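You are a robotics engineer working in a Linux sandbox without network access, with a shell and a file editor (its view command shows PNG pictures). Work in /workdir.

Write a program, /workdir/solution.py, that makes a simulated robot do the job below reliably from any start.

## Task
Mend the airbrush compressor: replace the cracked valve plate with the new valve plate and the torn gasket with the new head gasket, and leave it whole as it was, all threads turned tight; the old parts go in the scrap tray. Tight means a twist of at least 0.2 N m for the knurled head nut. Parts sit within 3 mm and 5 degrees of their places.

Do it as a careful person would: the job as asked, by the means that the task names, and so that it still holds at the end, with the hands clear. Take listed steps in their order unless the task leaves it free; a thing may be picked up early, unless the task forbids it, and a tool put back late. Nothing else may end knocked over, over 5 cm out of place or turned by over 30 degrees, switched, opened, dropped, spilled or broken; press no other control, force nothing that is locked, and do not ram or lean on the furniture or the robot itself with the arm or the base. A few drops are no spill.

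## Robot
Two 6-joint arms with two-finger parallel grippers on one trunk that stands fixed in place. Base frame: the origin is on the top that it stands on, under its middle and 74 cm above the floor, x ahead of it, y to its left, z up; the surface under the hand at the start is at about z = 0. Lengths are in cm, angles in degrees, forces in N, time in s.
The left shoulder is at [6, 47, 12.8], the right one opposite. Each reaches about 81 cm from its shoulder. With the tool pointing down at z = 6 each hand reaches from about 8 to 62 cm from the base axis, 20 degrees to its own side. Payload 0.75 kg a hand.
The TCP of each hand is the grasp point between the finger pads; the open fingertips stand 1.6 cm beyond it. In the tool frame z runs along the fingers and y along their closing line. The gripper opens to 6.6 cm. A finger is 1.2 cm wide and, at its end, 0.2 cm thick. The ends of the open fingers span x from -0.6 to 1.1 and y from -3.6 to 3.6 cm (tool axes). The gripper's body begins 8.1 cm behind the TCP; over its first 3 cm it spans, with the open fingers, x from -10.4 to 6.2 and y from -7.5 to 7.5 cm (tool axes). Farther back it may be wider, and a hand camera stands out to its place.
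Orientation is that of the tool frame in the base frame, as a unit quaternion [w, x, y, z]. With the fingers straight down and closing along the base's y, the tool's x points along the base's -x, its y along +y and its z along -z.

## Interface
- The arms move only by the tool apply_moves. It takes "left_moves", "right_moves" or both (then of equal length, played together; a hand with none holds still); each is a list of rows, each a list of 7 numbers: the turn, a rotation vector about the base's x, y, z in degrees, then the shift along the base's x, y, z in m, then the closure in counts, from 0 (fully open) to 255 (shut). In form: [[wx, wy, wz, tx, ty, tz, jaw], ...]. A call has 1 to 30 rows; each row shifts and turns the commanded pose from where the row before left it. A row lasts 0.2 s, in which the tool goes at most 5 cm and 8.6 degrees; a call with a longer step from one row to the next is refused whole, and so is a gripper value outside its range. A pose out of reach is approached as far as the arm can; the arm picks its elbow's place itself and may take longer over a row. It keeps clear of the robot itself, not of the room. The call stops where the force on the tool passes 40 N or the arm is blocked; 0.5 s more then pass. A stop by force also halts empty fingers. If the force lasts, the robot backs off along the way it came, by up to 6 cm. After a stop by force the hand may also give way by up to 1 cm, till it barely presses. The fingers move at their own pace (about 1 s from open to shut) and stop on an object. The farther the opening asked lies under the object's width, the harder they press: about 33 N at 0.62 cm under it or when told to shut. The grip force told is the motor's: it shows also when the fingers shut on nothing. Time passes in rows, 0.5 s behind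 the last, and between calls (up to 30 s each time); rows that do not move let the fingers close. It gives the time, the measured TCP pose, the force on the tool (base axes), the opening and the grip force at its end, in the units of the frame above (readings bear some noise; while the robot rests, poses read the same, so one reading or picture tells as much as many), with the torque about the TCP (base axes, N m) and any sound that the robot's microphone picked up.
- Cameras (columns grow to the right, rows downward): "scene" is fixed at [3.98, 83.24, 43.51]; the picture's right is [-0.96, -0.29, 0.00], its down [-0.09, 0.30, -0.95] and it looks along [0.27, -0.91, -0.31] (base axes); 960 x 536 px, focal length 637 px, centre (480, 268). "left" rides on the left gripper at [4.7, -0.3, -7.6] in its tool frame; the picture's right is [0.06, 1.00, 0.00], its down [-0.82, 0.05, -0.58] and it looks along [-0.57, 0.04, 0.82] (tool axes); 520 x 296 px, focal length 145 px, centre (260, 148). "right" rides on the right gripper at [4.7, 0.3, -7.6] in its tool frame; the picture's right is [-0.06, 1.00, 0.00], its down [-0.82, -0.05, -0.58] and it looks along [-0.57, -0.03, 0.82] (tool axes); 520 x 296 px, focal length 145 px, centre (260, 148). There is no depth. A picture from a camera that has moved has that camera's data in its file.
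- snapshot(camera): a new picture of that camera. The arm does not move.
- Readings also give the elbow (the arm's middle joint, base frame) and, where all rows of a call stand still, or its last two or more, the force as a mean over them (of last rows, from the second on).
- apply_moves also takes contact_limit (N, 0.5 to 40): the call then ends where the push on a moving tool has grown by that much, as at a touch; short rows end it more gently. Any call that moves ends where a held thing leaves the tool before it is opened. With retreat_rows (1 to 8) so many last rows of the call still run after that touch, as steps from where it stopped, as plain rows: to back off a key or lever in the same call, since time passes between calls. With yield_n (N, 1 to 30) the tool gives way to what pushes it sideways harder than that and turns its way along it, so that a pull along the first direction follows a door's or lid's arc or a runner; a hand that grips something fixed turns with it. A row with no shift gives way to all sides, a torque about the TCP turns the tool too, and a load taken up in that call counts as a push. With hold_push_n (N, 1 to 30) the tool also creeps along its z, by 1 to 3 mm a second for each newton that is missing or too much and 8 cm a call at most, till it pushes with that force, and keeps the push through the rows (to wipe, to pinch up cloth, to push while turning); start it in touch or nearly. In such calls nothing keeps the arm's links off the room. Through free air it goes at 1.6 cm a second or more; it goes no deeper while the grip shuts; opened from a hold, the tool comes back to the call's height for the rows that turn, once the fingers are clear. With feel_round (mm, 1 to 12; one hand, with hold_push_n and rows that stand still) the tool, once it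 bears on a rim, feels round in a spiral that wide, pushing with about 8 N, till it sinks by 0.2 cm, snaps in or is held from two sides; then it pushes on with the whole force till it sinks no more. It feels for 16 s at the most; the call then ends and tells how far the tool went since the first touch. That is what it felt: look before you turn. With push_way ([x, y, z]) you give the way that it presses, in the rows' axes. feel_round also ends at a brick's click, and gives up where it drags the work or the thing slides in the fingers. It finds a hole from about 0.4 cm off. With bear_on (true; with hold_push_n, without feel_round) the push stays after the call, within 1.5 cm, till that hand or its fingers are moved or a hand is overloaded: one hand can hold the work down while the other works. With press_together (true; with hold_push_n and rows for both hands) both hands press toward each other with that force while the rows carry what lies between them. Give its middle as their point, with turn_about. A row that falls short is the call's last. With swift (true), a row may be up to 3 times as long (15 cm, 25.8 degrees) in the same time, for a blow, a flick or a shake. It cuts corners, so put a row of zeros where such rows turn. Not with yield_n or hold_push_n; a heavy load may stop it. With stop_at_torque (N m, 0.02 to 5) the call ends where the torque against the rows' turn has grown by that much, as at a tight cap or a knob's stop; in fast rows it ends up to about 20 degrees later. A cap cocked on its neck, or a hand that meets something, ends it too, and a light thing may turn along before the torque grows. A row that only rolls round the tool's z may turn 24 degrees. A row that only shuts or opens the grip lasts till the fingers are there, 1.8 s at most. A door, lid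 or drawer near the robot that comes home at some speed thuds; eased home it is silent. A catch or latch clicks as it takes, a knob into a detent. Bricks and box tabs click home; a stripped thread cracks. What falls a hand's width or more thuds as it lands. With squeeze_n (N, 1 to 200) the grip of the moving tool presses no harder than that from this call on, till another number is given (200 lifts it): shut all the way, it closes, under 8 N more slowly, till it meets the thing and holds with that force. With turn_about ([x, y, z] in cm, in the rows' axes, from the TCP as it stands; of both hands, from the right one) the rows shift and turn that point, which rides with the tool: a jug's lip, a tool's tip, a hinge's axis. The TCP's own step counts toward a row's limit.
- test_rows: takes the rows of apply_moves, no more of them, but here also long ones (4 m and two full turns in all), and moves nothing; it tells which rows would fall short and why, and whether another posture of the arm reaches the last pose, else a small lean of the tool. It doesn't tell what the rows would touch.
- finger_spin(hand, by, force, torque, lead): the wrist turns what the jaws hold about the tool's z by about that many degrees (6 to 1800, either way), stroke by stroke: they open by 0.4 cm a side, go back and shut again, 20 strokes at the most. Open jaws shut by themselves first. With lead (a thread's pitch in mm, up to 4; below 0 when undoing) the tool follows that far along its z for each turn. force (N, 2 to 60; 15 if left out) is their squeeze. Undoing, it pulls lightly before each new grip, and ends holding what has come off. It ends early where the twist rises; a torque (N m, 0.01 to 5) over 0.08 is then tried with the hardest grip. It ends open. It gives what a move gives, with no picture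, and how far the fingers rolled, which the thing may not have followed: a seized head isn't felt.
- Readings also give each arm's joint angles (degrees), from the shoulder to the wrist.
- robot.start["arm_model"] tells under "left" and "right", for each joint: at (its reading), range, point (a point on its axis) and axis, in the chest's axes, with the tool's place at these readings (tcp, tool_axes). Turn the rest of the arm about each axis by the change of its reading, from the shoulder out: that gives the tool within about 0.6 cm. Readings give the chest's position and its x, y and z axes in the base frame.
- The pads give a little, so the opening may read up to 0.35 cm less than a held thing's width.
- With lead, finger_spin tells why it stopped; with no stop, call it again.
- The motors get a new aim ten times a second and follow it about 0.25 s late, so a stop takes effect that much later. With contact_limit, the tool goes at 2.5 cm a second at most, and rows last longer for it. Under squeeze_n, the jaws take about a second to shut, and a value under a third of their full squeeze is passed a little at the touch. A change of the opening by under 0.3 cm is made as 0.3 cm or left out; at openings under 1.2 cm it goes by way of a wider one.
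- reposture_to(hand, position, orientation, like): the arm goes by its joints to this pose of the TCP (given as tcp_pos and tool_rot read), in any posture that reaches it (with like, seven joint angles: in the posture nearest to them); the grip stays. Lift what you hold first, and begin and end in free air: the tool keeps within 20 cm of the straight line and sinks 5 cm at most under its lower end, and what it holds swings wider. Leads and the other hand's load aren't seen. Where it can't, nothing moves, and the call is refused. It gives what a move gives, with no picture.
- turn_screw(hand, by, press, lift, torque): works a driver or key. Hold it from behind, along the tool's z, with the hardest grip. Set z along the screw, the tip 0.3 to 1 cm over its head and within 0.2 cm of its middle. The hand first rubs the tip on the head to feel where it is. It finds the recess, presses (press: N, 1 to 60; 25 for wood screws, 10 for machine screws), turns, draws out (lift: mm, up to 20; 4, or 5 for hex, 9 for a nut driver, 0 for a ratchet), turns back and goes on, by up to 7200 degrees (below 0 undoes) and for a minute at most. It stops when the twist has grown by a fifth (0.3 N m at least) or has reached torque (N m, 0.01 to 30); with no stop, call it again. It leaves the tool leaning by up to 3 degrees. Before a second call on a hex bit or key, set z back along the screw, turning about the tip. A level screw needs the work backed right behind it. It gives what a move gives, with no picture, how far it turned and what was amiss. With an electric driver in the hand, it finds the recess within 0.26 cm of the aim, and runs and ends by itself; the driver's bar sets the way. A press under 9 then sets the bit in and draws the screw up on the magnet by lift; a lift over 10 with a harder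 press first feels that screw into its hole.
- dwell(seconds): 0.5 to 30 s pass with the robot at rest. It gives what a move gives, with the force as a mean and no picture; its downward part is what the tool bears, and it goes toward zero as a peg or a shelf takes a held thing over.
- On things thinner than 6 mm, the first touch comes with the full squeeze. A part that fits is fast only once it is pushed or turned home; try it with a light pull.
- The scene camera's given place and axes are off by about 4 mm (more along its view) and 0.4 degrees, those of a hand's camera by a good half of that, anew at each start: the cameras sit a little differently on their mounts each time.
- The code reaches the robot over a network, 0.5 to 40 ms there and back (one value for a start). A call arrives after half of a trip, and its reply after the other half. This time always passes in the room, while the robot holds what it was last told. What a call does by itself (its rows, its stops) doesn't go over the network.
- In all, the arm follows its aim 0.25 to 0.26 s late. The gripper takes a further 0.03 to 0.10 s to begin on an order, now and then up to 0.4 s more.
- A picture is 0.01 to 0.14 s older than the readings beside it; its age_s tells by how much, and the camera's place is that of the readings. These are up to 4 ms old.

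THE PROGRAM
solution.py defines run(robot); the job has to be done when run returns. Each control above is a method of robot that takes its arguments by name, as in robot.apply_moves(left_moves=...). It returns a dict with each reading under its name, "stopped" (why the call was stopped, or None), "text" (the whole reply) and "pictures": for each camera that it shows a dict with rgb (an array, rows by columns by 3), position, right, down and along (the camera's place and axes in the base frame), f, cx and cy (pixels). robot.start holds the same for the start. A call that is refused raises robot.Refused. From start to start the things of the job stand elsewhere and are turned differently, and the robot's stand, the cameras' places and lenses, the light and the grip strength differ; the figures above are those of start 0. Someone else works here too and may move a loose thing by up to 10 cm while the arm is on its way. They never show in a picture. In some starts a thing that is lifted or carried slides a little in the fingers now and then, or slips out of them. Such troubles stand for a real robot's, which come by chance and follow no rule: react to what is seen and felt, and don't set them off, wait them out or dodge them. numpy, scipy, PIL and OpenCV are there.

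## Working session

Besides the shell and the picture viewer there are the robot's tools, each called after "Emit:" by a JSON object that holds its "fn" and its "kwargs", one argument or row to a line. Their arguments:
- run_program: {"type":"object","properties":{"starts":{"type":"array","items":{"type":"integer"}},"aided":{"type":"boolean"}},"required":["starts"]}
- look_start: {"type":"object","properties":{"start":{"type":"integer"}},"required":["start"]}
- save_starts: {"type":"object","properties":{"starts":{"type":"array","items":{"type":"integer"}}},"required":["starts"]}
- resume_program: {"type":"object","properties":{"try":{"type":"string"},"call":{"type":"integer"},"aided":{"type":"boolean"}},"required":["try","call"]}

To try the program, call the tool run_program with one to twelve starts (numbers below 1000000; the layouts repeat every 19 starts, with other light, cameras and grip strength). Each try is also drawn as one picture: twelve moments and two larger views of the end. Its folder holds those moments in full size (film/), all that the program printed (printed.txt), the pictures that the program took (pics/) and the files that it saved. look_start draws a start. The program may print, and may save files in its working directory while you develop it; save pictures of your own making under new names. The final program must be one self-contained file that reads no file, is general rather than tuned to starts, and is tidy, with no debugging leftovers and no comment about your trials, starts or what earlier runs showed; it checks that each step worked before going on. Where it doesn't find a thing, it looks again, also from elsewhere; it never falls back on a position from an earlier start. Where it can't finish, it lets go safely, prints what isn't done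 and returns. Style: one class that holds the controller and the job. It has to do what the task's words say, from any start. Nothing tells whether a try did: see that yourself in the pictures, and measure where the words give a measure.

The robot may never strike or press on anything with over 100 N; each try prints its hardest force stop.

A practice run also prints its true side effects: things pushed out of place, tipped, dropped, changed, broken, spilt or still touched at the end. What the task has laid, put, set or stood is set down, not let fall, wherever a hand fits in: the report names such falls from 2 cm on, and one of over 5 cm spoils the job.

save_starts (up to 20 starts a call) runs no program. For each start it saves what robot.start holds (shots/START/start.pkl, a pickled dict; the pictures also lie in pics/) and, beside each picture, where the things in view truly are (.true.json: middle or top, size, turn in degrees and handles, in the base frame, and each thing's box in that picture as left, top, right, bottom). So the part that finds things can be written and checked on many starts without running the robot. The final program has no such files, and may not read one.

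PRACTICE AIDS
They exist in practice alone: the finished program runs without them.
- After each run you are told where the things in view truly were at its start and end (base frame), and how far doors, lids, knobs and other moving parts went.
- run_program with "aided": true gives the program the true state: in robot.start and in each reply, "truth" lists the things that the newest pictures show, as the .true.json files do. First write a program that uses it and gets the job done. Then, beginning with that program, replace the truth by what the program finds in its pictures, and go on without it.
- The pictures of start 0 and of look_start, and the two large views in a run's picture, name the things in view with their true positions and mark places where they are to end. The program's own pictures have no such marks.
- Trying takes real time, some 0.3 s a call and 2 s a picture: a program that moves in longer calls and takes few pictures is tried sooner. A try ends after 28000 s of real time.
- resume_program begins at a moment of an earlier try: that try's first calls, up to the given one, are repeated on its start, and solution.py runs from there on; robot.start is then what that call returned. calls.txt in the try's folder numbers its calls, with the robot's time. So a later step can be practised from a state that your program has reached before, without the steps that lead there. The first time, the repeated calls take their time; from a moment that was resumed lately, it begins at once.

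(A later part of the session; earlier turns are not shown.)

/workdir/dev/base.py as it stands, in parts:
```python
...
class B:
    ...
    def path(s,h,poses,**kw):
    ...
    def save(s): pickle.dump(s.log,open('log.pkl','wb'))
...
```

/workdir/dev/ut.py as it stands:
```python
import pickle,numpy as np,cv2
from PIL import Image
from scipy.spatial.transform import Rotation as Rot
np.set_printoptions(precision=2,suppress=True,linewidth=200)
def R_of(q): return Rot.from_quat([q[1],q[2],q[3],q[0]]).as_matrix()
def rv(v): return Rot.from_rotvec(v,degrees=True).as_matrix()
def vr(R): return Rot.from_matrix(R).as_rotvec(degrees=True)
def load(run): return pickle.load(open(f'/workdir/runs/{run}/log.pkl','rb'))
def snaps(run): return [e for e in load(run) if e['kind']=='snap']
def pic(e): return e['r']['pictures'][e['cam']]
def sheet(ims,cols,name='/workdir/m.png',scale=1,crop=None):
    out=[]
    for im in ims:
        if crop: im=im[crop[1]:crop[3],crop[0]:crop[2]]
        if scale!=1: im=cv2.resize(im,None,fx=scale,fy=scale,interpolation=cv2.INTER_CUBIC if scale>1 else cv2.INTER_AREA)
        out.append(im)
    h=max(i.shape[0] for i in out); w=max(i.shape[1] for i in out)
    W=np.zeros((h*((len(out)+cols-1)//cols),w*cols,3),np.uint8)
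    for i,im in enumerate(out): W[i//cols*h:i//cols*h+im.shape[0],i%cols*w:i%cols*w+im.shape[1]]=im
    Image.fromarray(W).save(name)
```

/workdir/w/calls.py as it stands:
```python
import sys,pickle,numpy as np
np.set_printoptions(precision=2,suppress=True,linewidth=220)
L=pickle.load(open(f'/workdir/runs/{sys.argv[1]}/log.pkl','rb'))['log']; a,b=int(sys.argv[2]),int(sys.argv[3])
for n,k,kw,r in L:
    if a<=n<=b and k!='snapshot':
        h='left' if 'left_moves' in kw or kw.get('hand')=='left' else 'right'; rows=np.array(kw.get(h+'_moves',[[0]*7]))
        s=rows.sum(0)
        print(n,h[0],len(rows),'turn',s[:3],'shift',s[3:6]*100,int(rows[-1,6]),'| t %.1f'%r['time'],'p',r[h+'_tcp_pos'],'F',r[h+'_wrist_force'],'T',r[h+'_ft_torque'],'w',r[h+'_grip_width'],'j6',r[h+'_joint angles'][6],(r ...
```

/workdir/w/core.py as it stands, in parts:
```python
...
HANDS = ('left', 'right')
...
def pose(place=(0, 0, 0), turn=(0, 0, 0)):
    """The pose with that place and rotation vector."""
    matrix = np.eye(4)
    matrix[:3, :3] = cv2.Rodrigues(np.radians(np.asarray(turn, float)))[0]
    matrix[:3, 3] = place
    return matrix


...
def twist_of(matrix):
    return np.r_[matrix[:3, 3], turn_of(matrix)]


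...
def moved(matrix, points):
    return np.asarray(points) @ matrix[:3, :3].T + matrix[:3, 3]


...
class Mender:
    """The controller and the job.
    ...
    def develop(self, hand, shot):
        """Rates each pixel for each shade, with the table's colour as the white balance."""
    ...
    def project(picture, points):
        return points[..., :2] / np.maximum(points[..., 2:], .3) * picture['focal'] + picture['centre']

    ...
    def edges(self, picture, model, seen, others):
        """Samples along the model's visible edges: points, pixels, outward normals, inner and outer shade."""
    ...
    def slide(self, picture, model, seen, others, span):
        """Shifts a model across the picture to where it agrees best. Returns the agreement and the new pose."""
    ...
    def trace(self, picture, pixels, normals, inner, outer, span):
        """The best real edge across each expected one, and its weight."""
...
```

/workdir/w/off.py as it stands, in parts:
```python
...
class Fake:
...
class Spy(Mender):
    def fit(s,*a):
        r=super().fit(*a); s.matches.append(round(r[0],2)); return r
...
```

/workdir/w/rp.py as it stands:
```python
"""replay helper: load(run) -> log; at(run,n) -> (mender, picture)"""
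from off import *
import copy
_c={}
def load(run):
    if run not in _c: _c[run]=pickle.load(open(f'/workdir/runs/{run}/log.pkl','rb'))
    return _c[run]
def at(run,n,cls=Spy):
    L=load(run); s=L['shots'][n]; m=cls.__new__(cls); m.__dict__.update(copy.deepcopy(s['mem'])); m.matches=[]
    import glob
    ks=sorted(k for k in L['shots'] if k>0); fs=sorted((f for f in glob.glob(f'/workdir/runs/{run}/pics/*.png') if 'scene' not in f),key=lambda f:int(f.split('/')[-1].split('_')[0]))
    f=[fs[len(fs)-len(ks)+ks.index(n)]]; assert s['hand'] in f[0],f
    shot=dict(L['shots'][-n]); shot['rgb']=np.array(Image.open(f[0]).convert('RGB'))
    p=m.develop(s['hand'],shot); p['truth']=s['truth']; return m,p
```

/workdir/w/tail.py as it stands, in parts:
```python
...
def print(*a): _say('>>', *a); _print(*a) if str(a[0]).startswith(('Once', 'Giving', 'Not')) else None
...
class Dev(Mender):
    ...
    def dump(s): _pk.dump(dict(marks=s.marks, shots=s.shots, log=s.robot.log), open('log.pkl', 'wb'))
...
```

```bash
cd /workdir/w; python3 calls.py 030_start61 546 584 | cut -c1-170; python3 - <<'E'
import pickle
D=pickle.load(open('/workdir/runs/030_start61/log.pkl','rb'))
for n in (548,573):
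  for t in D['shots'][n]['truth']: print(n,t['name'],t['centre'],t['yaw'],t.get('size'))
print(D['shots'][573]['mem']['state'].round(2))
for k,v in D['shots'][573]['mem']['things'].items(): print(k,v[0],v[1][:3,3].round(1))
E
ls ../runs/030_start61 ../runs/030_start61/film
```

```text
547 l 16 turn [ 1.08  3.63 40.96] shift [-14.05 -21.27   0.04] 255 | t 667.0 p [14.13, -0.37, 5.07] F [0.1, -0.1, 1.7] T [0.05, -0.09, -0.03] w 4.9 j6 18.0  
549 l 2 turn [ 0.59  0.13 -0.03] shift [-0.03  0.13 -1.  ] 255 | t 668.0 p [14.14, -0.16, 4.07] F [0.0, -1.7, 0.6] T [0.07, 0.06, 0.02] w 4.9 j6 18.0  
550 l 2 turn [ 0.42  0.13 -0.02] shift [-0.21 -0.04 -1.  ] 255 | t 668.9 p [14.08, -0.08, 2.96] F [0.2, 1.6, 1.5] T [0.05, 0.01, -0.09] w 4.9 j6 18.0  
551 l 2 turn [0. 0. 0.] shift [ 0.   -0.05 -1.  ] 255 | t 669.9 p [14.14, -0.29, 2.08] F [0.1, -1.6, 2.4] T [0.06, -0.01, -0.06] w 4.9 j6 18.0  
552 l 2 turn [0. 0. 0.] shift [-0.04  0.11 -0.61] 255 | t 670.8 p [14.14, -0.2, 1.6] F [1.4, -2.1, 6.1] T [0.16, -0.12, 0.0] w 4.92 j6 18.0  
553 l 2 turn [0. 0. 0.] shift [-0.04  0.05 -0.4 ] 255 | t 671.7 p [14.14, -0.2, 1.6] F [0.8, 1.3, 10.3] T [0.32, -0.2, -0.05] w 4.92 j6 18.0  
554 l 1 turn [0. 0. 0.] shift [0.  0.  0.5] 255 | t 672.4 p [14.14, -0.2, 1.6] F [2.1, -5.0, 5.7] T [0.16, -0.16, -0.02] w 4.92 j6 18.0  
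555 l 12 turn [-0.55 -0.61  0.7 ] shift [ 0.11 16.26  3.13] 255 | t 675.4 p [13.7, 16.21, 4.61] F [1.6, -5.1, -3.3] T [0.06, 0.05, 0.12] w 4.9 j6 12.6  
557 l 2 turn [0. 0. 0.] shift [ 0.15  0.07 -1.  ] 255 | t 676.4 p [13.88, 16.18, 4.08] F [-0.3, -0.7, 1.6] T [0.05, 0.01, 0.06] w 4.9 j6 12.3  
558 l 2 turn [ 0.46  0.13 -0.02] shift [-0.01  0.09 -1.  ] 255 | t 677.3 p [13.94, 16.32, 2.96] F [-1.0, -0.3, 1.8] T [0.04, -0.02, 0.1] w 4.9 j6 12.0  
559 l 2 turn [0. 0. 0.] shift [-0.25 -0.05 -0.88] 255 | t 678.2 p [14.02, 16.28, 2.0] F [-0.6, -0.7, 2.0] T [0.07, -0.01, 0.05] w 4.9 j6 12.0  
560 l 2 turn [0. 0. 0.] shift [-0.1   0.05 -0.45] 255 | t 679.2 p [13.94, 16.43, 1.64] F [1.3, -0.1, 6.3] T [0.18, -0.1, 0.06] w 4.92 j6 12.0  
561 l 2 turn [0. 0. 0.] shift [-0.04 -0.05 -0.29] 255 | t 680.1 p [13.94, 16.43, 1.63] F [0.4, 3.0, 14.9] T [0.37, -0.21, 0.06] w 4.92 j6 12.0  
562 l 1 turn [0. 0. 0.] shift [0.   0.   0.39] 255 | t 680.8 p [13.93, 16.43, 1.64] F [1.2, 2.1, 6.6] T [0.02, -0.18, 0.0] w 4.92 j6 12.0  
563 l 1 turn [0. 0. 0.] shift [0. 0. 0.] 8 | t 681.9 p [13.3, 16.12, 1.68] F [-1.4, -1.3, 4.1] T [0.04, -0.05, -0.16] w 6.38 j6 12.3  
564 l 2 turn [ 0.03 -0.05  0.4 ] shift [0.44 0.21 0.05] 8 | t 682.8 p [13.32, 16.12, 1.68] F [-2.8, -2.4, 4.2] T [-0.06, -0.11, -0.02] w 6.37 j6 12.3  
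565 l 2 turn [ 0.03 -0.05  0.4 ] shift [0.43 0.21 0.05] 8 | t 683.8 p [14.31, 16.56, 1.66] F [-0.7, -0.4, 1.1] T [-0.02, 0.03, 0.11] w 6.42 j6 11.8  
566 l 2 turn [-0.03  0.04 -0.36] shift [-0.54 -0.18  0.05] 8 | t 684.7 p [14.01, 16.49, 1.67] F [0.5, -0.6, 1.4] T [0.02, 0.0, -0.09] w 6.42 j6 12.1  
567 l 2 turn [0. 0. 0.] shift [0.  0.  0.7] 8 | t 685.6 p [13.9, 16.88, 1.72] F [0.3, -1.4, -3.2] T [-0.07, 0.0, -0.1] w 6.42 j6 12.1  
568 l 2 turn [0. 0. 0.] shift [ 0.07 -0.28  0.7 ] 8 | t 686.5 p [13.9, 16.76, 2.41] F [0.4, 0.4, -4.7] T [-0.1, 0.01, -0.05] w 6.42 j6 12.4  
569 l 2 turn [0. 0. 0.] shift [ 0.06 -0.2   0.7 ] 8 | t 687.4 p [13.96, 16.57, 3.04] F [0.2, 0.6, -4.0] T [-0.08, 0.05, -0.09] w 6.42 j6 12.6  
570 l 2 turn [-0.02  0.03 -0.22] shift [ 0.02 -0.07  0.7 ] 8 | t 688.3 p [14.02, 16.45, 3.75] F [0.0, 0.7, -4.0] T [-0.1, 0.03, 0.06] w 6.42 j6 12.6  
572 l 5 turn [-6.7  -4.73 -0.57] shift [-0.43  0.46  2.39] 0 | t 690.0 p [13.81, 16.38, 6.69] F [2.4, -6.0, -0.3] T [0.06, 0.07, -0.06] w 6.42 j6 15.2  
574 l 2 turn [-0.48  0.06  0.  ] shift [-0.06  0.05 -1.  ] 0 | t 691.0 p [13.82, 16.36, 6.13] F [1.8, -1.7, 2.5] T [0.08, 0.04, -0.06] w 6.42 j6 15.2  
575 l 2 turn [0.3  0.22 0.  ] shift [-0.06  0.07 -1.  ] 0 | t 691.9 p [13.71, 16.57, 5.15] F [1.4, -0.7, 2.5] T [0.13, -0.02, -0.08] w 6.42 j6 15.2  
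576 l 2 turn [0.37 0.15 0.  ] shift [ 0.02 -0.06 -1.  ] 0 | t 692.9 p [13.66, 16.43, 4.19] F [1.6, -0.3, 3.0] T [0.1, 0.04, -0.08] w 6.42 j6 15.3  
577 l 2 turn [0. 0. 0.] shift [ 0.19  0.08 -0.72] 0 | t 693.8 p [13.67, 16.42, 3.49] F [1.0, -2.2, 2.9] T [0.05, -0.02, -0.01] w 6.42 j6 15.3  
578 l 2 turn [0. 0. 0.] shift [ 0.06  0.06 -0.41] 0 | t 694.7 p [13.69, 16.44, 3.08] F [-0.8, -1.1, 3.0] T [0.06, -0.04, 0.04] w 6.42 j6 15.3  
579 l 2 turn [0. 0. 0.] shift [ 0.05  0.05 -0.22] 0 | t 695.6 p [13.66, 16.53, 2.73] F [0.1, -1.0, 2.3] T [0.07, 0.01, 0.04] w 6.42 j6 15.2  
580 l 2 turn [0. 0. 0.] shift [ 0.07  0.   -0.15] 0 | t 696.5 p [13.72, 16.55, 2.54] F [-1.0, -1.4, 2.2] T [0.08, -0.04, 0.08] w 6.42 j6 15.1  
582 l 2 turn [0. 0. 0.] shift [ 0.07 -0.08 -0.76] 0 | t 697.5 p [13.93, 16.48, 1.86] F [-0.4, -0.8, 3.6] T [0.09, -0.03, 0.09] w 6.42 j6 14.8  
583 l 2 turn [0. 0. 0.] shift [-0.39 -0.11 -0.46] 0 | t 698.4 p [13.92, 16.44, 1.59] F [2.0, 0.0, 12.2] T [0.46, -0.25, -0.03] w 6.42 j6 14.9  
584 l 1 turn [0. 0. 0.] shift [0.  0.  0.1] 0 | t 699.2 p [13.92, 16.44, 1.59] F [1.6, 0.4, 10.4] T [0.37, -0.19, -0.02] w 6.42 j6 14.9  
548 airbrush compressor [37.6, -6.1, 9.5] -96.0 [28.4, 15.0, 19.0]
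548 valve plate [14.3, -0.4, 4.7] -61.0 [8.8, 5.0, 0.8]
548 head gasket [37.5, 19.3, 1.9] -103.0 [9.4, 5.8, 0.5]
548 cylinder head [23.2, -7.1, 1.1] -141.0 [8.8, 5.2, 2.2]
548 head cover [6.5, -23.5, 0.6] -96.0 [9.2, 5.6, 1.2]
548 spacer sleeve [14.1, -23.4, 0.6] -78.0 [1.6, 1.6, 1.2]
548 spacer sleeve [8.1, -16.0, 0.6] -29.0 [1.6, 1.6, 1.2]
548 knurled head nut [22.9, -16.4, 0.7] -76.0 [2.6, 2.6, 1.3]
548 knurled head nut [15.5, -16.2, 0.7] -64.0 [2.6, 2.6, 1.3]
548 cracked valve plate [33.1, -32.3, 0.8] -94.0 [8.8, 5.0, 0.8]
548 torn gasket [25.8, -32.3, 0.7] -95.0 [9.4, 5.8, 0.5]
../runs/030_start61:
calls.txt
film
film.png
log.pkl
pics
printed.txt
solution.py
trace.txt

../runs/030_start61/film:
00_0s.png
01_56s.png
02_97s.png
03_163s.png
04_260s.png
05_363s.png
06_552s.png
07_721s.png
08_889s.png
09_1096s.png
10_1283s.png
11_1539s.pngTraceback (most recent call last):
  File "<stdin>", line 4, in <module>
KeyError: 'centre'
```

```bash
cd /workdir/w; python3 - <<'E'
import pickle,glob,numpy as np
np.set_printoptions(precision=2,suppress=True,linewidth=250)
for d in sorted(glob.glob('/workdir/runs/030*')):
    D=pickle.load(open(d+'/log.pkl','rb'))
    k=max(k for k in D['shots'] if k>0); m=D['shots'][k]['mem']; s=m['state']; sd=np.sqrt(np.diag(m['spread']))
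    print(d[-7:],'L',s[:6],s[6:12],'R',s[12:18],s[18:24])
    if d.endswith('61'):
        for n in (36,520,548,573):
            k=max(k for k in D['shots'] if 0<k<=n); m=D['shots'][k]['mem']; s=m['state']; sd=np.sqrt(np.diag(m['spread'])); print('   ',k,s[:12],sd[:12])
E
grep -n "sight .* compressor" ../runs/030_start61/trace.txt | head -12 | cut -c1-150; sed -n 1,45p ../runs/030_start61/trace.txt | cut -c1-170
```

```text
start57 L [ 0.25 -0.63  0.09  0.62 -1.78  2.13] [-0.04  0.06  0.01 -0.2   0.17  0.1 ] R [-0.72  0.46 -0.51  0.58  1.06 -1.62] [ 0.01  0.28  0.15  0.14 -0.18 -0.15]
start58 L [ 2.31  0.89 -0.71 -2.92 -2.09  1.8 ] [ 0.04 -0.   -0.16  0.39  0.02 -0.02] R [ 0.88  0.41 -0.58 -3.15  2.51 -3.98] [-0.07 -0.01  0.15  0.11 -0.05 -0.11]
start59 L [-0.27 -0.11 -0.83  1.28  0.35  2.75] [ 0.13 -0.06  0.01 -0.03  0.02 -0.07] R [-0.6   0.05  0.18  1.19  0.48 -3.37] [-0.14  0.08 -0.03  0.2   0.21  0.1 ]
start60 L [-0.24  0.14 -0.26 -1.14  1.69  0.66] [-0.26  0.14 -0.29  0.04 -0.09 -0.03] R [ 0.56  0.76 -0.71 -0.1  -0.2   0.36] [-0.09  0.09 -0.18  0.34  0.15  0.12]
start61 L [ 1.31 -1.11  0.32 -1.92  1.52  0.68] [ 0.03 -0.17 -0.07  0.14  0.12  0.08] R [ 0.62 -0.05  0.12  0.45  0.1  -2.69] [ 0.05  0.14 -0.43 -0.14 -0.14 -0.14]
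    35 [ 1.17 -1.25  0.5  -1.92  1.48 -0.43  0.04 -0.19 -0.05  0.14  0.11  0.1 ] [0.41 1.12 1.89 0.15 0.9  0.98 0.07 0.17 0.24 0.11 0.2  0.26]
    506 [ 1.32 -1.11  0.32 -1.92  1.52  0.68  0.03 -0.17 -0.07  0.14  0.12  0.08] [0.32 1.12 1.89 0.15 0.9  0.81 0.07 0.17 0.24 0.11 0.2  0.26]
    548 [ 1.32 -1.11  0.32 -1.92  1.52  0.68  0.03 -0.17 -0.07  0.14  0.12  0.08] [0.32 1.12 1.89 0.15 0.9  0.81 0.07 0.17 0.24 0.11 0.2  0.26]
    573 [ 1.32 -1.11  0.32 -1.92  1.52  0.68  0.03 -0.17 -0.07  0.14  0.12  0.08] [0.32 1.12 1.89 0.15 0.9  0.81 0.07 0.17 0.24 0.11 0.2  0.26]
start62 L [-0.42 -0.67  0.71 -0.51  2.01  1.41] [ 0.07  0.07 -0.41  0.29  0.12  0.04] R [-0.57  0.17 -0.41  2.85  0.31  1.68] [-0.03  0.21 -0.4   0.07 -0.11 -0.04]
start63 L [-0.39 -0.11 -0.08  1.64 -1.49  2.84] [-0.1   0.01 -0.29  0.35 -0.23 -0.2 ] R [ 0.73 -0.29  0.56 -2.46 -1.13  1.92] [ 0.03  0.12 -0.04  0.14 -0.05 -0.02]
start64 L [-0.49  0.83 -0.75  0.65  2.71 -0.72] [-0.19  0.27  0.33  0.07 -0.09 -0.02] R [-0.3  -0.23  0.95  0.33  0.24 -1.68] [-0.06  0.18  0.2   0.21  0.16  0.09]
start65 L [-0.3   0.41 -0.6   1.56  1.13 -1.33] [-0.05  0.07  0.16 -0.03  0.11  0.1 ] R [ 0.5  -0.08  0.18 -1.7   0.94 -0.42] [ 0.07  0.21 -0.17  0.33  0.01 -0.01]
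start70 L [-0.48 -0.8   0.44 -0.41  1.15 -1.22] [-0.07 -0.04 -0.04  0.18 -0.    0.03] R [ 0.8   0.12 -0.2  -0.86 -0.81  1.29] [ 0.04  0.05  0.29 -0.14 -0.01  0.02]
start72 L [-0.48 -0.39 -0.31  2.48 -0.22 -0.57] [-0.01 -0.06 -0.01  0.2   0.13  0.1 ] R [-0.91 -0.02  0.05  1.15  1.53 -0.7 ] [-0.07 -0.1   0.05  0.05  0.14  0.09]
start75 L [ 0.97  0.46 -0.35 -3.58  1.61  1.01] [-0.04  0.08 -0.58 -0.    0.06  0.04] R [ 2.32  0.92 -1.35 -3.27 -1.41  0.45] [-0.03  0.4   0.24 -0.02 -0.01  0.  ]
11:  sight 18 compressor  True 0.52 4 chg [-0.34 -0.87  0.    0.    0.    1.85] off [ 0.04 -0.71 -0.71]
13:  sight 20 compressor  True 0.46 4 chg [-0.25 -0.36  0.    0.    0.    0.61] off [-0.21 -1.06 -0.1 ]
15:  sight 22 compressor  True 0.57 4 chg [ 0.03 -0.04  0.    0.    0.    0.27] off [-0.18 -1.1   0.17]
17:  sight 24 compressor  True 0.53 4 chg [-0.01  0.03  0.    0.    0.   -0.09] off [-0.19 -1.07  0.08]
19:  sight 26 compressor  True 0.58 4 chg [ 0.01  0.04  0.    0.    0.   -0.01] off [-0.17 -1.03  0.07]
22:  sight 31 compressor  True 0.63 1 chg [-0.07  0.09  0.    0.    0.    0.21] off [-0.25 -0.94  0.28]
24:  sight 33 compressor  True 0.62 1 chg [-0.06  0.01  0.    0.    0.   -0.35] off [-0.31 -0.93 -0.08]
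26:  sight 35 compressor  True 0.67 1 chg [-0.01  0.04  0.    0.    0.    0.21] off [-0.32 -0.89  0.13]
28:  sight 37 compressor  True 0.65 1 chg [0.03 0.   0.   0.   0.   0.22] off [-0.29 -0.89  0.36]
30:  sight 39 compressor  True 0.65 1 chg [ 0.01 -0.01  0.    0.    0.    0.  ] off [-0.28 -0.89  0.36]
37:  sight 41 compressor  True 0.61 1 chg [-0.04  0.06  0.    0.    0.    0.27] off [-0.32 -0.83  0.62]
39:  sight 48 compressor  True 0.61 1 chg [-0.01  0.01  0.    0.    0.   -0.01] off [-0.32 -0.82  0.62]
STEP 0 look round call 0 time 0.0
  travel 3 left [22.  26.  31.   0.  18.  52.7] miss [ 0.02  0.06 -0.29] [ 0.34  0.53 -0.05]
  travel 5 left [25.   20.   31.    0.    0.   54.87] miss [-0.16  0.21  0.06] [-0.11  0.23 -0.23]
  travel 7 left [38.   20.   31.    0.    0.   40.16] miss [-0.27  0.07  0.08] [ 0.11 -0.    0.11]
  travel 9 right [ 22.  -26.   31.    0.   18.  -52.7] miss [ 0.02  0.11 -0.31] [-0.81  0.19  0.01]
  travel 11 right [ 25.   -20.    31.     0.     0.   -54.87] miss [-0.28 -0.28  0.1 ] [0.11 0.23 0.11]
  travel 13 right [ 38.   -20.    31.     0.     0.   -40.16] miss [-0.45 -0.13  0.08] [ 0.34 -0.23 -0.23]
  search 14 compressor True 0.65 39 [ 39.17  -6.69   0.    -0.    -0.   -98.55] off [ 0.42  0.15 -2.55]
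  travel 15 right [ 30.   -44.18  28.     0.     0.     0.  ] miss [ 0.02 -0.29  0.1 ] [ 0.13 -0.06  0.1 ]
  travel 17 left [31.67  5.45 25.    0.    0.    0.  ] miss [-0.39  0.53  0.24] [-0.06 -0.1   0.65]
  sight 18 compressor  True 0.52 4 chg [-0.34 -0.87  0.    0.    0.    1.85] off [ 0.04 -0.71 -0.71]
  travel 19 left [31.67  5.45 25.    0.    0.   50.  ] miss [-0.41  0.18  0.41] [-0.08 -0.22 -1.08]
  sight 20 compressor  True 0.46 4 chg [-0.25 -0.36  0.    0.    0.    0.61] off [-0.21 -1.06 -0.1 ]
  travel 21 left [ 31.67   5.45  25.     0.     0.   100.  ] miss [-0.14  0.1   0.4 ] [-0.22 -0.13 -0.78]
  sight 22 compressor  True 0.57 4 chg [ 0.03 -0.04  0.    0.    0.    0.27] off [-0.18 -1.1   0.17]
  travel 23 left [ 31.67   5.45  25.     0.     0.   -50.  ] miss [-0.19  0.17  0.41] [-0.22 -0.04  0.48]
  sight 24 compressor  True 0.53 4 chg [-0.01  0.03  0.    0.    0.   -0.09] off [-0.19 -1.07  0.08]
  travel 25 left [  31.67    5.45   25.      0.      0.   -100.  ] miss [-0.15  0.15  0.55] [-0.23 -0.11  0.35]
  sight 26 compressor  True 0.58 4 chg [ 0.01  0.04  0.    0.    0.   -0.01] off [-0.17 -1.03  0.07]
  travel 28 left [30.   44.18 28.    0.    0.    0.  ] miss [ 0.19 -0.06 -0.03] [-0.01  0.19 -0.78]
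  travel 30 right [36.08 -8.52 25.    0.    0.    0.  ] miss [-0.09 -0.43  0.65] [ 0.33 -0.12 -0.28]
  sight 31 compressor  True 0.63 1 chg [-0.07  0.09  0.    0.    0.    0.21] off [-0.25 -0.94  0.28]
  travel 32 right [36.08 -8.52 25.    0.    0.   50.  ] miss [ 0.08 -0.13  0.15] [ 0.   -0.26 -0.63]
  sight 33 compressor  True 0.62 1 chg [-0.06  0.01  0.    0.    0.   -0.35] off [-0.31 -0.93 -0.08]
  travel 34 right [ 36.08  -8.52  25.     0.     0.   100.  ] miss [-0.2  -0.13  0.17] [-0.07  0.17 -0.5 ]
  sight 35 compressor  True 0.67 1 chg [-0.01  0.04  0.    0.    0.    0.21] off [-0.32 -0.89  0.13]
  travel 36 right [ 36.08  -8.52  25.     0.     0.   -50.  ] miss [-0.07 -0.15  0.12] [-0.08  0.04  0.14]
  sight 37 compressor  True 0.65 1 chg [0.03 0.   0.   0.   0.   0.22] off [-0.29 -0.89  0.36]
  travel 38 right [  36.08   -8.52   25.      0.      0.   -100.  ] miss [-0.08 -0.19  0.07] [-0.29  0.17  0.21]
  sight 39 compressor  True 0.65 1 chg [ 0.01 -0.01  0.    0.    0.    0.  ] off [-0.28 -0.89  0.36]
  search 14 valve plate True 0.76 24 [  27.28   22.23    1.      0.29   -0.03 -102.35] ERR [ 0.12  0.52 -0.6 ] true [28.2, 21.4, 2.0] yaw -103.0 tilt 0
  search 14 head gasket True 0.74 13 [  36.33   19.75    1.37    0.03   -0.03 -102.19] ERR [-0.15  0.09 -0.28] true [37.5, 19.3, 1.9] yaw -103.0 tilt 0
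  search 14 scrap tray True 0.61 10 [ 29.07 -31.96   0.     0.     0.   177.15] ERR [ 0.07 -0.08 -0.05] true [29.7, -32.2, 1.3] yaw -94.0 tilt 0
>> Done: look round.
STEP 1 take the first nut off call 39 time 58.3
  travel 40 right [  38.5    -2.83   22.55    2.82   -2.07 -160.  ] miss [ 0.06 -0.41  0.53] [ 4.3  -3.31 -0.01]
  sight 41 compressor  True 0.61 1 chg [-0.04  0.06  0.    0.    0.    0.27] off [-0.32 -0.83  0.62]
  lower 47 calls 6 until 1.90 got 1.31 miss [0.1  0.12] [ 2.56 -1.75  0.1 ] F [4.9, 8.4, 3.9]
  sight 48 compressor  True 0.61 1 chg [-0.01  0.01  0.    0.    0.   -0.01] off [-0.32 -0.82  0.62]
  lower 52 calls 4 until 0.00 got -0.12 miss [-0.    0.11] [ 0.24 -0.31  0.26] F [4.4, 6.4, 3.4]
  shut 53 first nut 2.45 33.0
  shut 58 first nut 2.36 13.1
  settle 62 calls 1 [-0.35  0.19] [-0.19 -0.05] dz 0.36
  shut 63 first nut 2.39 12.7
  shut 67 first nut 2.19 13.2
```

```bash
cd /workdir/w; cat v6.py; python3 v6.py 030_start61 'valve plate' 535 546 581
```

```text
from rp import *
run=sys.argv[1]; ims=[]
for n in map(int,sys.argv[3:]):
    m,p=at(run,n); name=sys.argv[2]
    if name not in m.things: name='compressor'
    m.sight(p,'compressor'); m.sight(p,name); print(n,m.matches)
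    ims.append(overlay(m,p,['compressor',name],2,(110,0,410,296)))
    ims.append(cv2.cvtColor(cv2.resize((p['likeness'][...,SHADES.index(PARTS[name].colour)]*255).astype('u1'),None,fx=2,fy=2)[:,220:820],cv2.COLOR_GRAY2RGB))
Image.fromarray(np.vstack([np.hstack(ims[i:i+2]) for i in range(0,len(ims),2)])).save('/workdir/m.png')
535 [0, 0, 0, 0, np.float64(0.88)]
546 [0, 0, 0, 0, np.float64(0.86)]
581 [0, 0, 0, 0, np.float64(0.86)]
```

View /workdir/m.png

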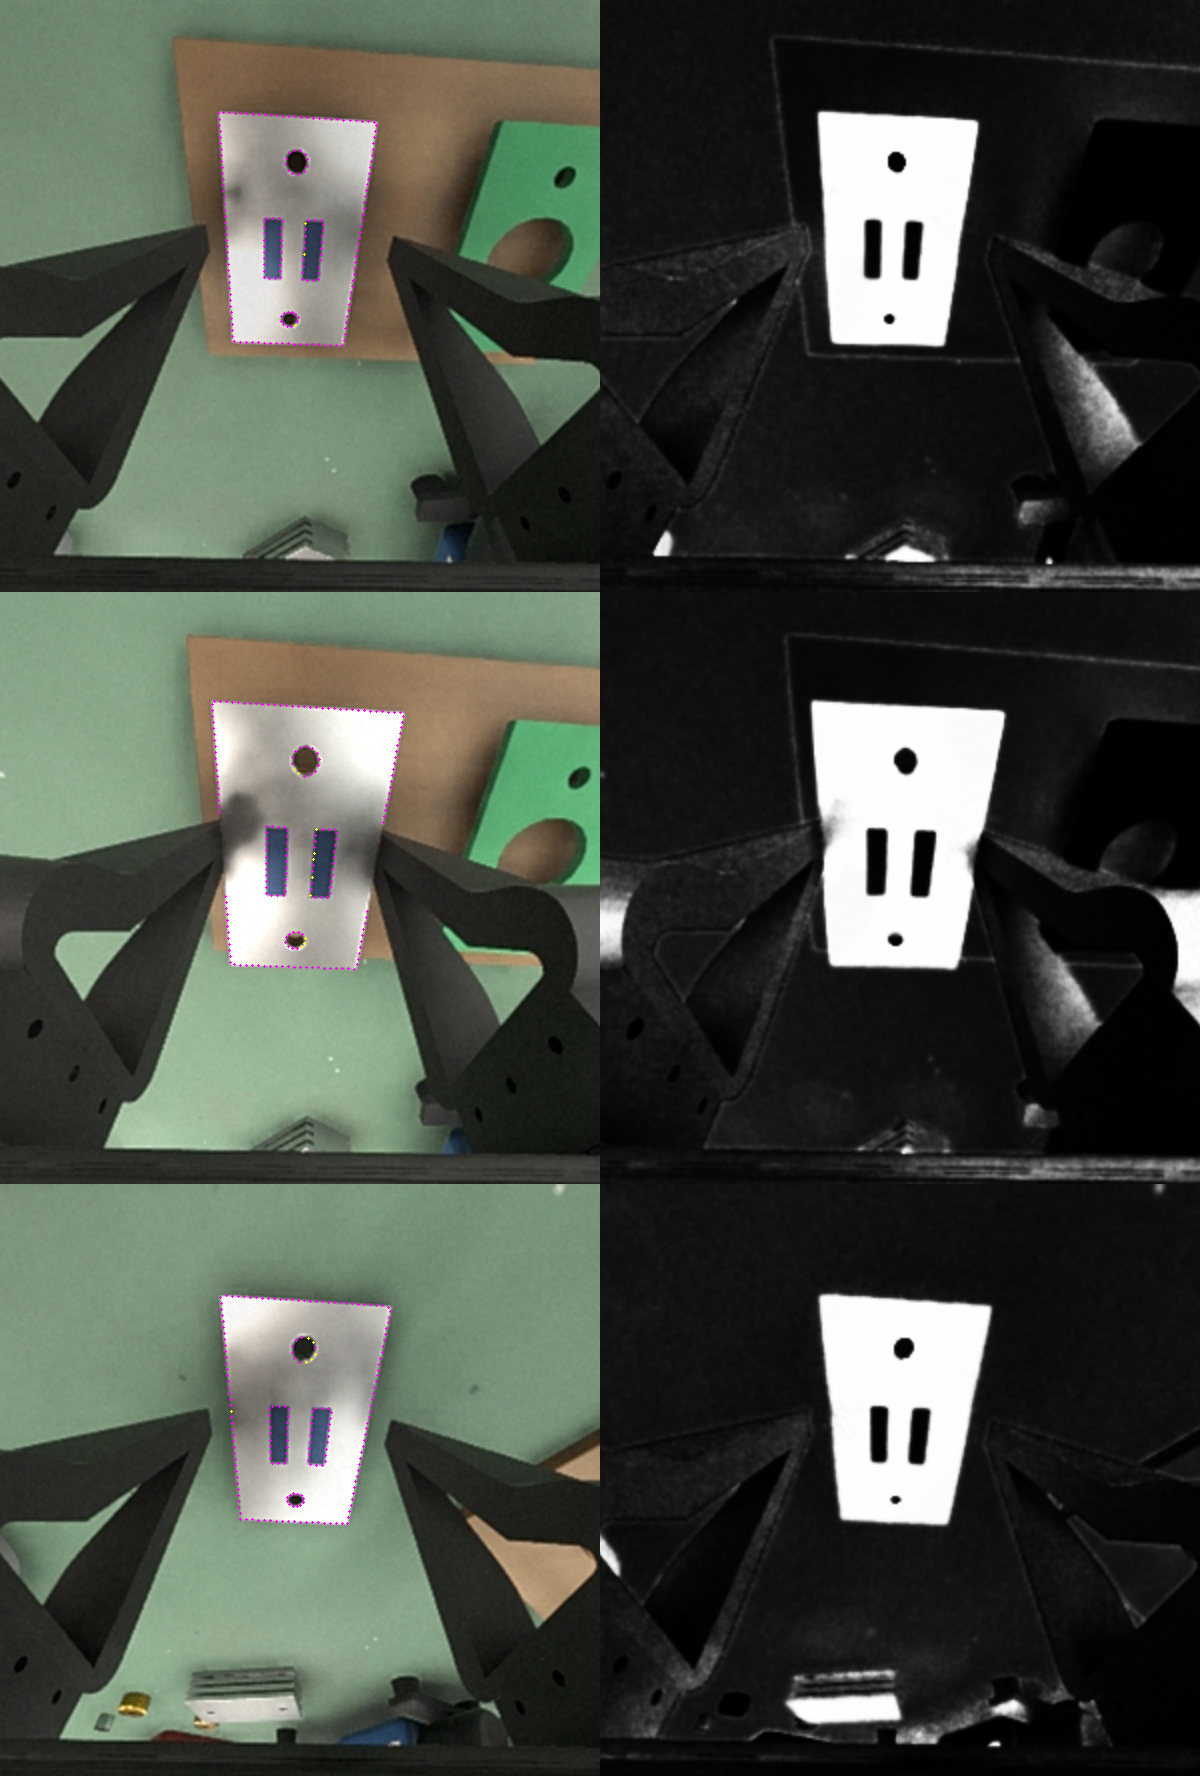

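```bash
cd /workdir/w; cat > tp.py <<'E'
from off import *
ims=[]
for s in (0,4,7,13):
    st=pickle.load(open(f'/workdir/shots/{s}/start.pkl','rb'))
    row=[]
    for h in HANDS:
        p=st['pictures'][h]; print(s,h,p['f'],p['cx'],p['cy'],st[h+'_grip_width'])
        row.append(cv2.resize(p['rgb'][90:170,185:335],None,fx=5,fy=5,interpolation=cv2.INTER_CUBIC))
    ims.append(np.hstack(row))
Image.fromarray(np.vstack(ims)).save('/workdir/m.png')
E
python3 tp.py; ls ../shots | wc -l; ls ../runs/030_start61/pics | head -5
```

```text
0 left 145.0 260.0 148.0 6.6
0 right 145.0 260.0 148.0 6.6
4 left 145.0 260.0 148.0 6.59
4 right 145.0 260.0 148.0 6.59
7 left 145.0 260.0 148.0 6.6
7 right 145.0 260.0 148.0 6.6
13 left 145.0 260.0 148.0 6.6
13 right 145.0 260.0 148.0 6.6
19
000_left.json
000_left.png
000_right.json
000_right.png
000_scene.json
```

View /workdir/m.png

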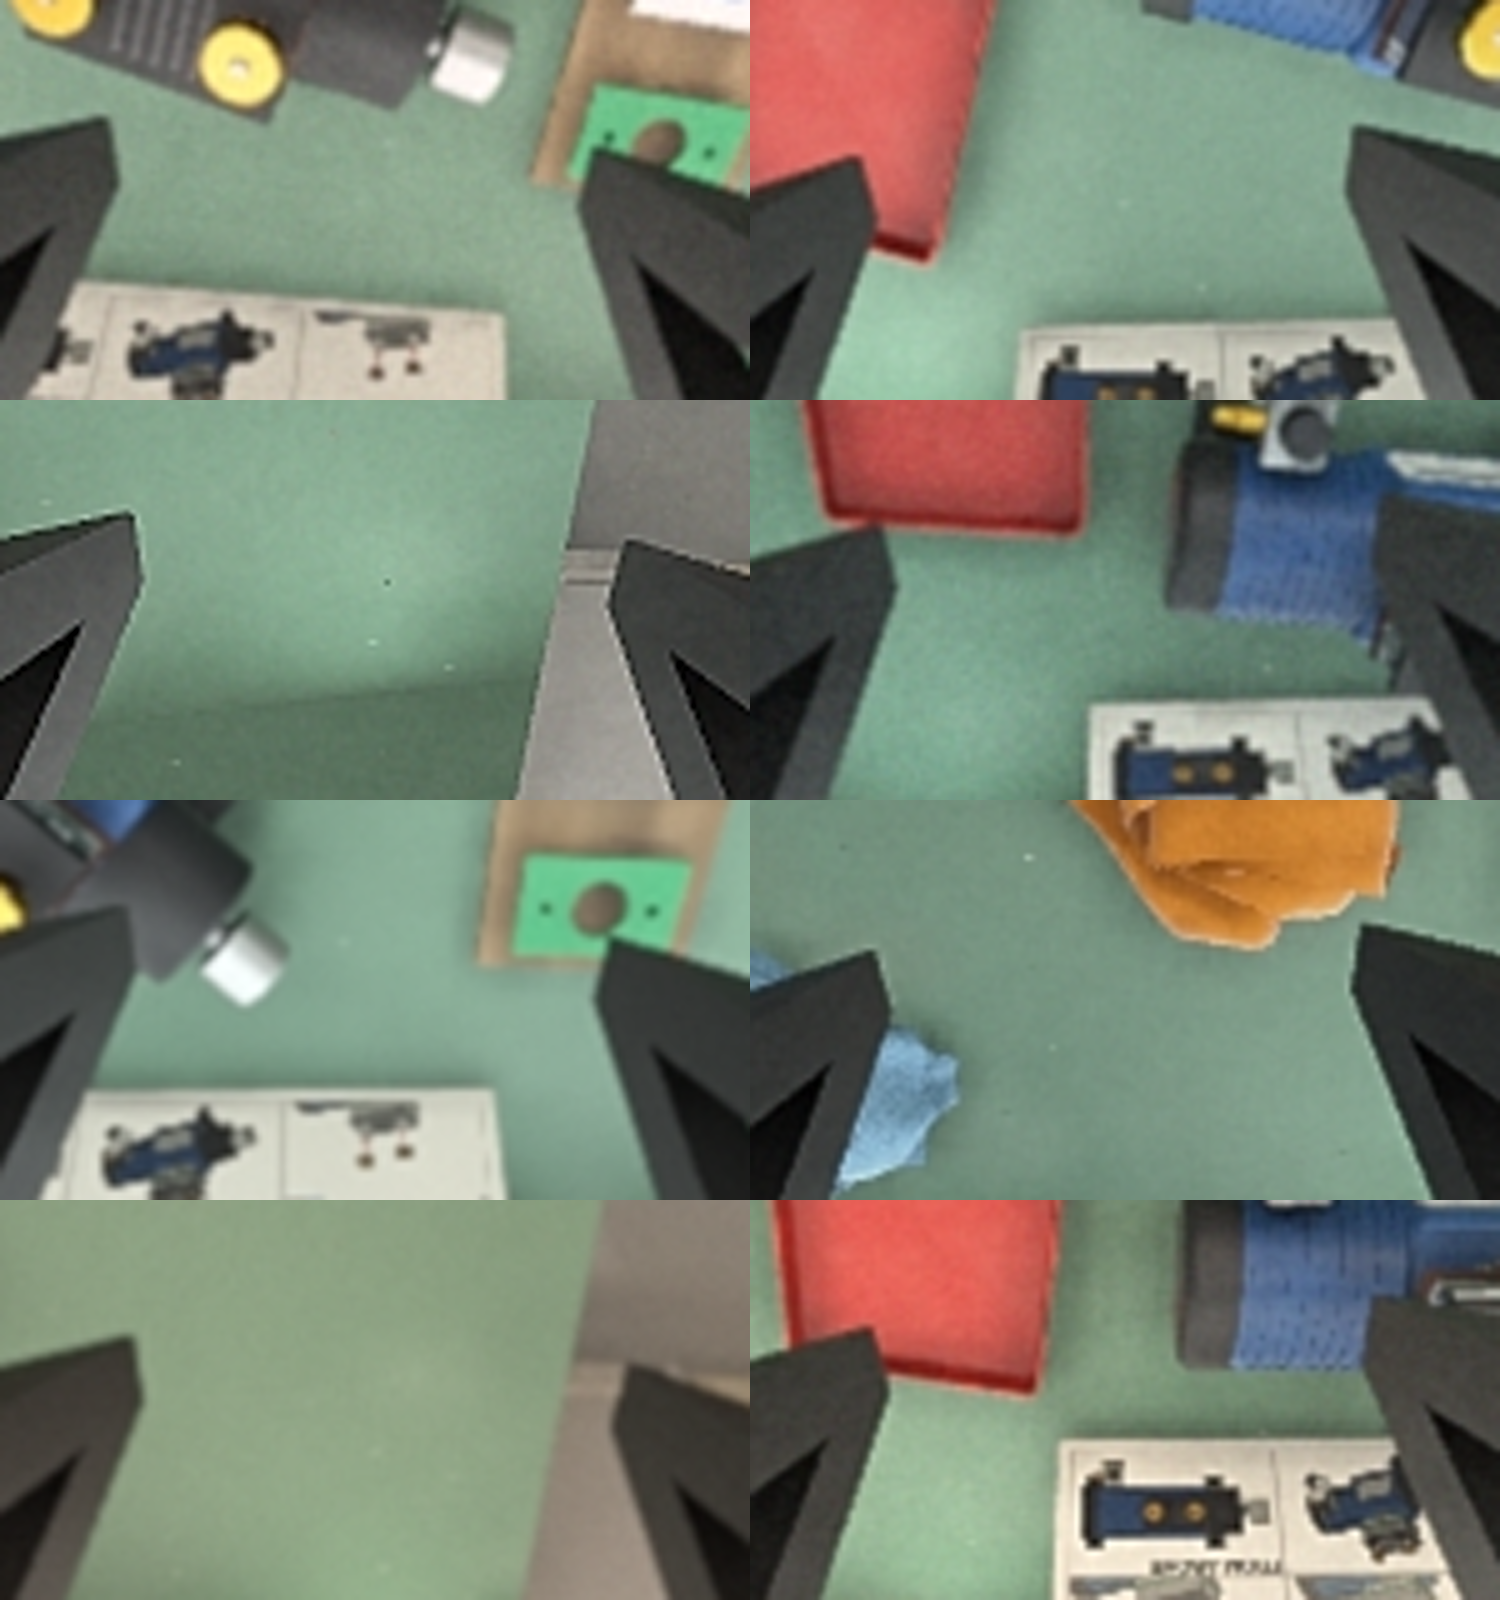

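```bash
cd /workdir/w; cat > fg.py <<'E'
from off import *
import glob,os
def pics():
    seen=set()
    for d in sorted(glob.glob('/workdir/runs/0[123]*_start*'))[::-1]:
        s=int(d.split('start')[-1])
        if s in seen or not os.path.exists(d+'/log.pkl'): continue
        try: D=pickle.load(open(d+'/log.pkl','rb'))
        except Exception: continue
        if 0 not in D['marks'] or D['marks'][0][0]!=0: continue
        ks=sorted(k for k in D['shots'] if k>0)
        if len(ks)<6 or -ks[0] not in D['shots']: continue
        seen.add(s)
        import rp
        run=d.split('/')[-1]; rp._c[run]=D
        try: P=[rp.at(run,k) for k in ks[:6]]
        except Exception as e: print(run,e); continue
        rp._c.clear()
        yield run,P[0][0],[p for m,p in P]
if __name__=='__main__':
    out=[]
    for run,m,P in pics():
        for p in P: p.pop('truth',None); p['likeness']=p['likeness'].astype('f2'); p['rgb']=p['rgb'].astype('u1')
        out.append((run,P))
    pickle.dump(out,open('fg.pkl','wb')); print(len(out),[r for r,_ in out])
    print(out[0][1][0]['mount'],out[0][1][3]['mount'],out[5][1][0]['mount'],[ (P[0]['focal'],P[3]['focal']) for _,P in out])
E
python3 fg.py
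```

```text
48 ['030_start75', '030_start72', '030_start70', '030_start65', '030_start64', '030_start63', '030_start62', '030_start61', '030_start60', '030_start59', '030_start58', '030_start57', '025_start47', '025_start45', '025_start43', '025_start42', '025_start41', '025_start40', '024_start37', '024_start34', '024_start32', '024_start30', '024_start28', '024_start27', '024_start24', '024_start23', '024_start21', '024_start20', '023_start3', '023_start26', '023_start17', '023_start16', '023_start13', '023_start12', '023_start11', '023_start10', '021_start8', '021_start6', '021_start5', '021_start2', '020_start9', '020_start7', '020_start4', '020_start18', '020_start15', '020_start14', '020_start1', '020_start0']
[[ 0.06 -0.82 -0.57  4.71]
 [ 1.    0.05  0.04 -0.27]
 [-0.   -0.58  0.82 -7.49]
 [ 0.    0.    0.    1.  ]] [[-0.06 -0.82 -0.58  4.68]
 [ 1.   -0.05 -0.03  0.21]
 [-0.   -0.58  0.82 -7.63]
 [ 0.    0.    0.    1.  ]] [[ 0.06 -0.82 -0.57  4.71]
 [ 1.    0.05  0.04 -0.31]
 [-0.   -0.58  0.82 -7.51]
 [ 0.    0.    0.    1.  ]] [(145.0, 145.0), (145.0, 145.0), (145.0, 145.0), (145.0, 145.0), (145.0, 145.0), (145.0, 145.0), (145.0, 145.0), (145.0, 145.0), (145.0, 145.0), (145.0, 145.0), (145.0, 145.0), (145.0, 145.0), (145.0, 145.0), (145.0, 145.0), (145.0, 145.0), (145.0, 145.0), (145.0, 145.0), (145.0, 145.0), (145.0, 145.0), (145.0, 145.0), (145.0, 145.0), (145.0, 145.0), (145.0, 145.0), (145.0, 145.0), (145.0, 145.0), (145.0, 145.0), (145.0, 145.0), (145.0, 145.0), (145.0, 145.0), (145.0, 145.0), (145.0, 145.0), (145.0, 145.0), (145.0, 145.0), (145.0, 145.0), (145.0, 145.0), (145.0, 145.0), (145.0, 145.0), (145.0, 145.0), (145.0, 145.0), (145.0, 145.0), (145.0, 145.0), (145.0, 145.0), (145.0, 145.0), (145.0, 145.0), (145.0, 145.0), (145.0, 145.0), (145.0, 145.0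), (145.0, 145.0)]
```

```bash
cd /workdir/w; python3 - <<'E'
from off import *
D=pickle.load(open('/workdir/runs/030_start61/log.pkl','rb'))
for n,k,kw,r in D['log'][2:6]: print(n,k,{a:b for a,b in r.items() if a not in('truth',)} if k=='snapshot' else (r['left_tcp_pos'],r['time']))
for s in (0,4,7,13):
    m=Mender(Fake(s))
    for h in HANDS: print(s,h,twist_of(m.develop(h,m.reading['pictures'][h])['mount']))
E
```

```text
3 apply_moves ([22.02, 26.06, 30.71], 3.9)
4 snapshot {'stopped': None, 'text': 'taken', 'taken': ''}
5 apply_moves ([24.84, 20.21, 31.06], 5.2)
6 snapshot {'stopped': None, 'text': 'taken', 'taken': ''}
0 left [  4.69  -0.29  -7.53 -28.04 -26.39  83.5 ]
0 right [  4.76   0.29  -7.58 -26.79 -28.55  90.14]
4 left [  4.69  -0.25  -7.53 -28.07 -26.53  83.67]
4 right [  4.79   0.23  -7.59 -26.89 -28.56  90.27]
7 left [  4.69  -0.31  -7.52 -28.2  -26.3   83.63]
7 right [  4.74   0.34  -7.61 -26.88 -28.46  90.29]
13 left [  4.74  -0.29  -7.52 -28.04 -26.43  83.65]
13 right [  4.62   0.26  -7.61 -26.77 -28.38  90.31]
```

```bash
cd /workdir/w; cat > fg2.py <<'E'
from off import *
from scipy.optimize import least_squares
out=pickle.load(open('fg.pkl','rb')); m=Mender(Fake(0))
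def corners(g):
    xa,xb,dy,s,yd,sc=g
    return np.array([[xa,dy,1.6],[xb,dy,1.6],[xb-sc*3.1,dy,-1.5],[xa+s*2.1,dy+yd,-.5]])
def model(g,p):
    c=corners(g)+[0,p['opening']/2,0]; back=np.vstack([c[2:],c[2:]+[0,3,-2]])
    return [(moved(inv(p['mount']),x*[1,sg,1]),sh,l) for sg in (1,-1) for x,sh,l in ((c,'dark',1),(back,'mask',2))]
g=np.array([.72,-.2,0,.1,1.5,.1]); prior=np.diag(1/np.square([.3,.3,.5,.25,.25,.25]))
for p in sum((P for _,P in out),[]): p['rgb']=p['rgb'].astype('f4'); p['likeness']=p['likeness'].astype('f4')
for it in range(4):
    data=[];E=[];M=[]
    for run,P in out:
        for p in P:
            mod=model(g,p); st=m.slide(p,mod,pose((0,0,1e-3)),[],6)[1] if 0 else pose((0,0,1e-3))
            match,seen,w=m.fit(p,mod,st,[],np.eye(4),prior); E.append(twist_of(inv(seen))); M.append(match)
            if match>.5:
                pts,px,n,i,o=m.edges(p,mod,seen,[]); f,wt=m.trace(p,px,n,i,o,1.5); data.append((p,seen,f[wt>.4],moved(p['mount'],pts[wt>.4])))
    E=np.array(E).reshape(-1,2,3,6); M=np.array(M).reshape(-1,2,3)
    print(it,g.round(3),'match',np.percentile(M,[0,5,50]),'mean',np.median(E,2).mean(0),'sd',np.median(E,2).std((0,1)),'repeat',np.median(E.std(2),(0,1)))
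    mean=np.median(E,2).mean((0,1))
    def res(g2):
        r=[]
        for p,seen,f,pts in data[::3]:
            for sg in (1,-1):
                c=(corners(g2)+[0,p['opening']/2,0])*[1,sg,1]; q=m.project(p,moved(pose(mean[:3],mean[3:])@seen@inv(p['mount']),c))
                ff=f[np.sign(pts[:,1])==sg]; d=[]
                for a,b in ((3,0),(0,1),(1,2)):
                    t=q[b]-q[a]; u=np.clip((ff-q[a])@t/(t@t),0,1); d.append(norm(ff-q[a]-u[:,None]*t,axis=1))
                r.append(np.min(d,0))
        return np.concatenate(r)
    s=least_squares(res,g,loss='soft_l1',f_scale=.5); g=s.x; print('   rms',np.sqrt(np.mean(s.fun**2)))
for (run,P),e,mm in zip(out,E,M):
    if run[:3]>='025': print(run,np.median(e,1)[:,:3].ravel(),mm.ravel())
print(corners(g))
E
python3 fg2.py
```

```text
0 [ 0.72 -0.2   0.    0.1   1.5   0.1 ] match [0.38 0.51 0.73] mean [[ 0.03  0.23 -0.32 -0.08  0.02 -0.08]
 [-0.01  0.23 -0.14 -0.07 -0.03  0.  ]] sd [0.13 0.16 0.27 0.03 0.06 0.14] repeat [0.02 0.04 0.06 0.03 0.04 0.11]
   rms 0.4900974279149429
1 [ 0.89 -0.08 -0.04  0.05  2.11  0.15] match [0.46 0.6  0.77] mean [[ 0.04  0.02 -0.1  -0.02  0.01 -0.11]
 [-0.02 -0.    0.1  -0.03  0.01  0.04]] sd [0.12 0.14 0.28 0.03 0.06 0.15] repeat [0.01 0.02 0.02 0.02 0.02 0.05]
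   rms 0.38985682017688633
2 [ 0.9  -0.13 -0.01  0.06  2.01  0.17] match [0.48 0.62 0.78] mean [[ 0.03  0.01 -0.1   0.01  0.01 -0.1 ]
 [-0.02 -0.01  0.1   0.    0.01  0.04]] sd [0.12 0.14 0.28 0.03 0.05 0.14] repeat [0.01 0.02 0.02 0.02 0.02 0.05]
   rms 0.31811730442184666
3 [ 0.89 -0.15 -0.    0.07  1.95  0.17] match [0.49 0.61 0.78] mean [[ 0.03  0.02 -0.1   0.    0.   -0.09]
 [-0.01 -0.01  0.1   0.    0.01  0.05]] sd [0.12 0.14 0.28 0.03 0.05 0.13] repeat [0.01 0.02 0.02 0.02 0.02 0.05]
   rms 0.3762095138697063
030_start75 [-0.03  0.02 -0.52  0.04  0.22  0.39] [0.77 0.7  0.74 0.7  0.73 0.72]
030_start72 [ 0.02 -0.08 -0.1  -0.01 -0.16  0.2 ] [0.74 0.64 0.73 0.71 0.7  0.75]
030_start70 [-0.06 -0.14  0.09 -0.04  0.06  0.33] [0.83 0.7  0.72 0.87 0.64 0.77]
030_start65 [-0.03 -0.02  0.18  0.03  0.18 -0.16] [0.77 0.86 0.77 0.73 0.8  0.9 ]
030_start64 [-0.18  0.11  0.49  0.   -0.12  0.51] [0.82 0.59 0.8  0.49 0.75 0.83]
030_start63 [-0.15 -0.13 -0.17 -0.07  0.05 -0.13] [0.82 0.75 0.63 0.52 0.69 0.71]
030_start62 [ 0.08  0.06 -0.53 -0.07  0.06 -0.09] [0.86 0.7  0.81 0.81 0.86 0.9 ]
030_start61 [ 0.03  0.2  -0.54  0.07  0.07 -0.26] [0.83 0.7  0.72 0.81 0.68 0.88]
030_start60 [-0.25  0.15 -0.36 -0.14 -0.14  0.  ] [0.81 0.82 0.65 0.81 0.87 0.75]
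030_start59 [ 0.11 -0.02 -0.21 -0.12 -0.13  0.08] [0.85 0.83 0.76 0.82 0.88 0.83]
030_start58 [ 0.02 -0.22  0.03 -0.04  0.02  0.12] [0.81 0.82 0.75 0.84 0.85 0.76]
030_start57 [-0.01  0.16 -0.11 -0.    0.04  0.36] [0.88 0.78 0.87 0.8  0.84 0.91]
025_start47 [-0.11  0.07 -0.02 -0.1   0.07  0.24] [0.7  0.75 0.81 0.78 0.76 0.86]
025_start45 [-0.01 -0.16  0.19 -0.21 -0.07  0.15] [0.79 0.59 0.83 0.77 0.84 0.88]
025_start43 [ 0.1   0.23  0.11  0.08 -0.09  0.12] [0.86 0.63 0.77 0.74 0.69 0.79]
025_start42 [ 0.11  0.07 -0.24  0.18  0.21 -0.15] [0.83 0.73 0.75 0.82 0.62 0.85]
025_start41 [ 0.31 -0.05  0.15  0.09  0.38  0.01] [0.74 0.72 0.65 0.81 0.8  0.85]
025_start40 [ 0.29 -0.14 -0.06  0.09  0.09  0.38] [0.72 0.68 0.64 0.79 0.79 0.77]
[[ 0.89 -0.    1.6 ]
 [-0.14 -0.    1.6 ]
 [-0.66 -0.   -1.5 ]
 [ 1.06  1.9  -0.5 ]]
```

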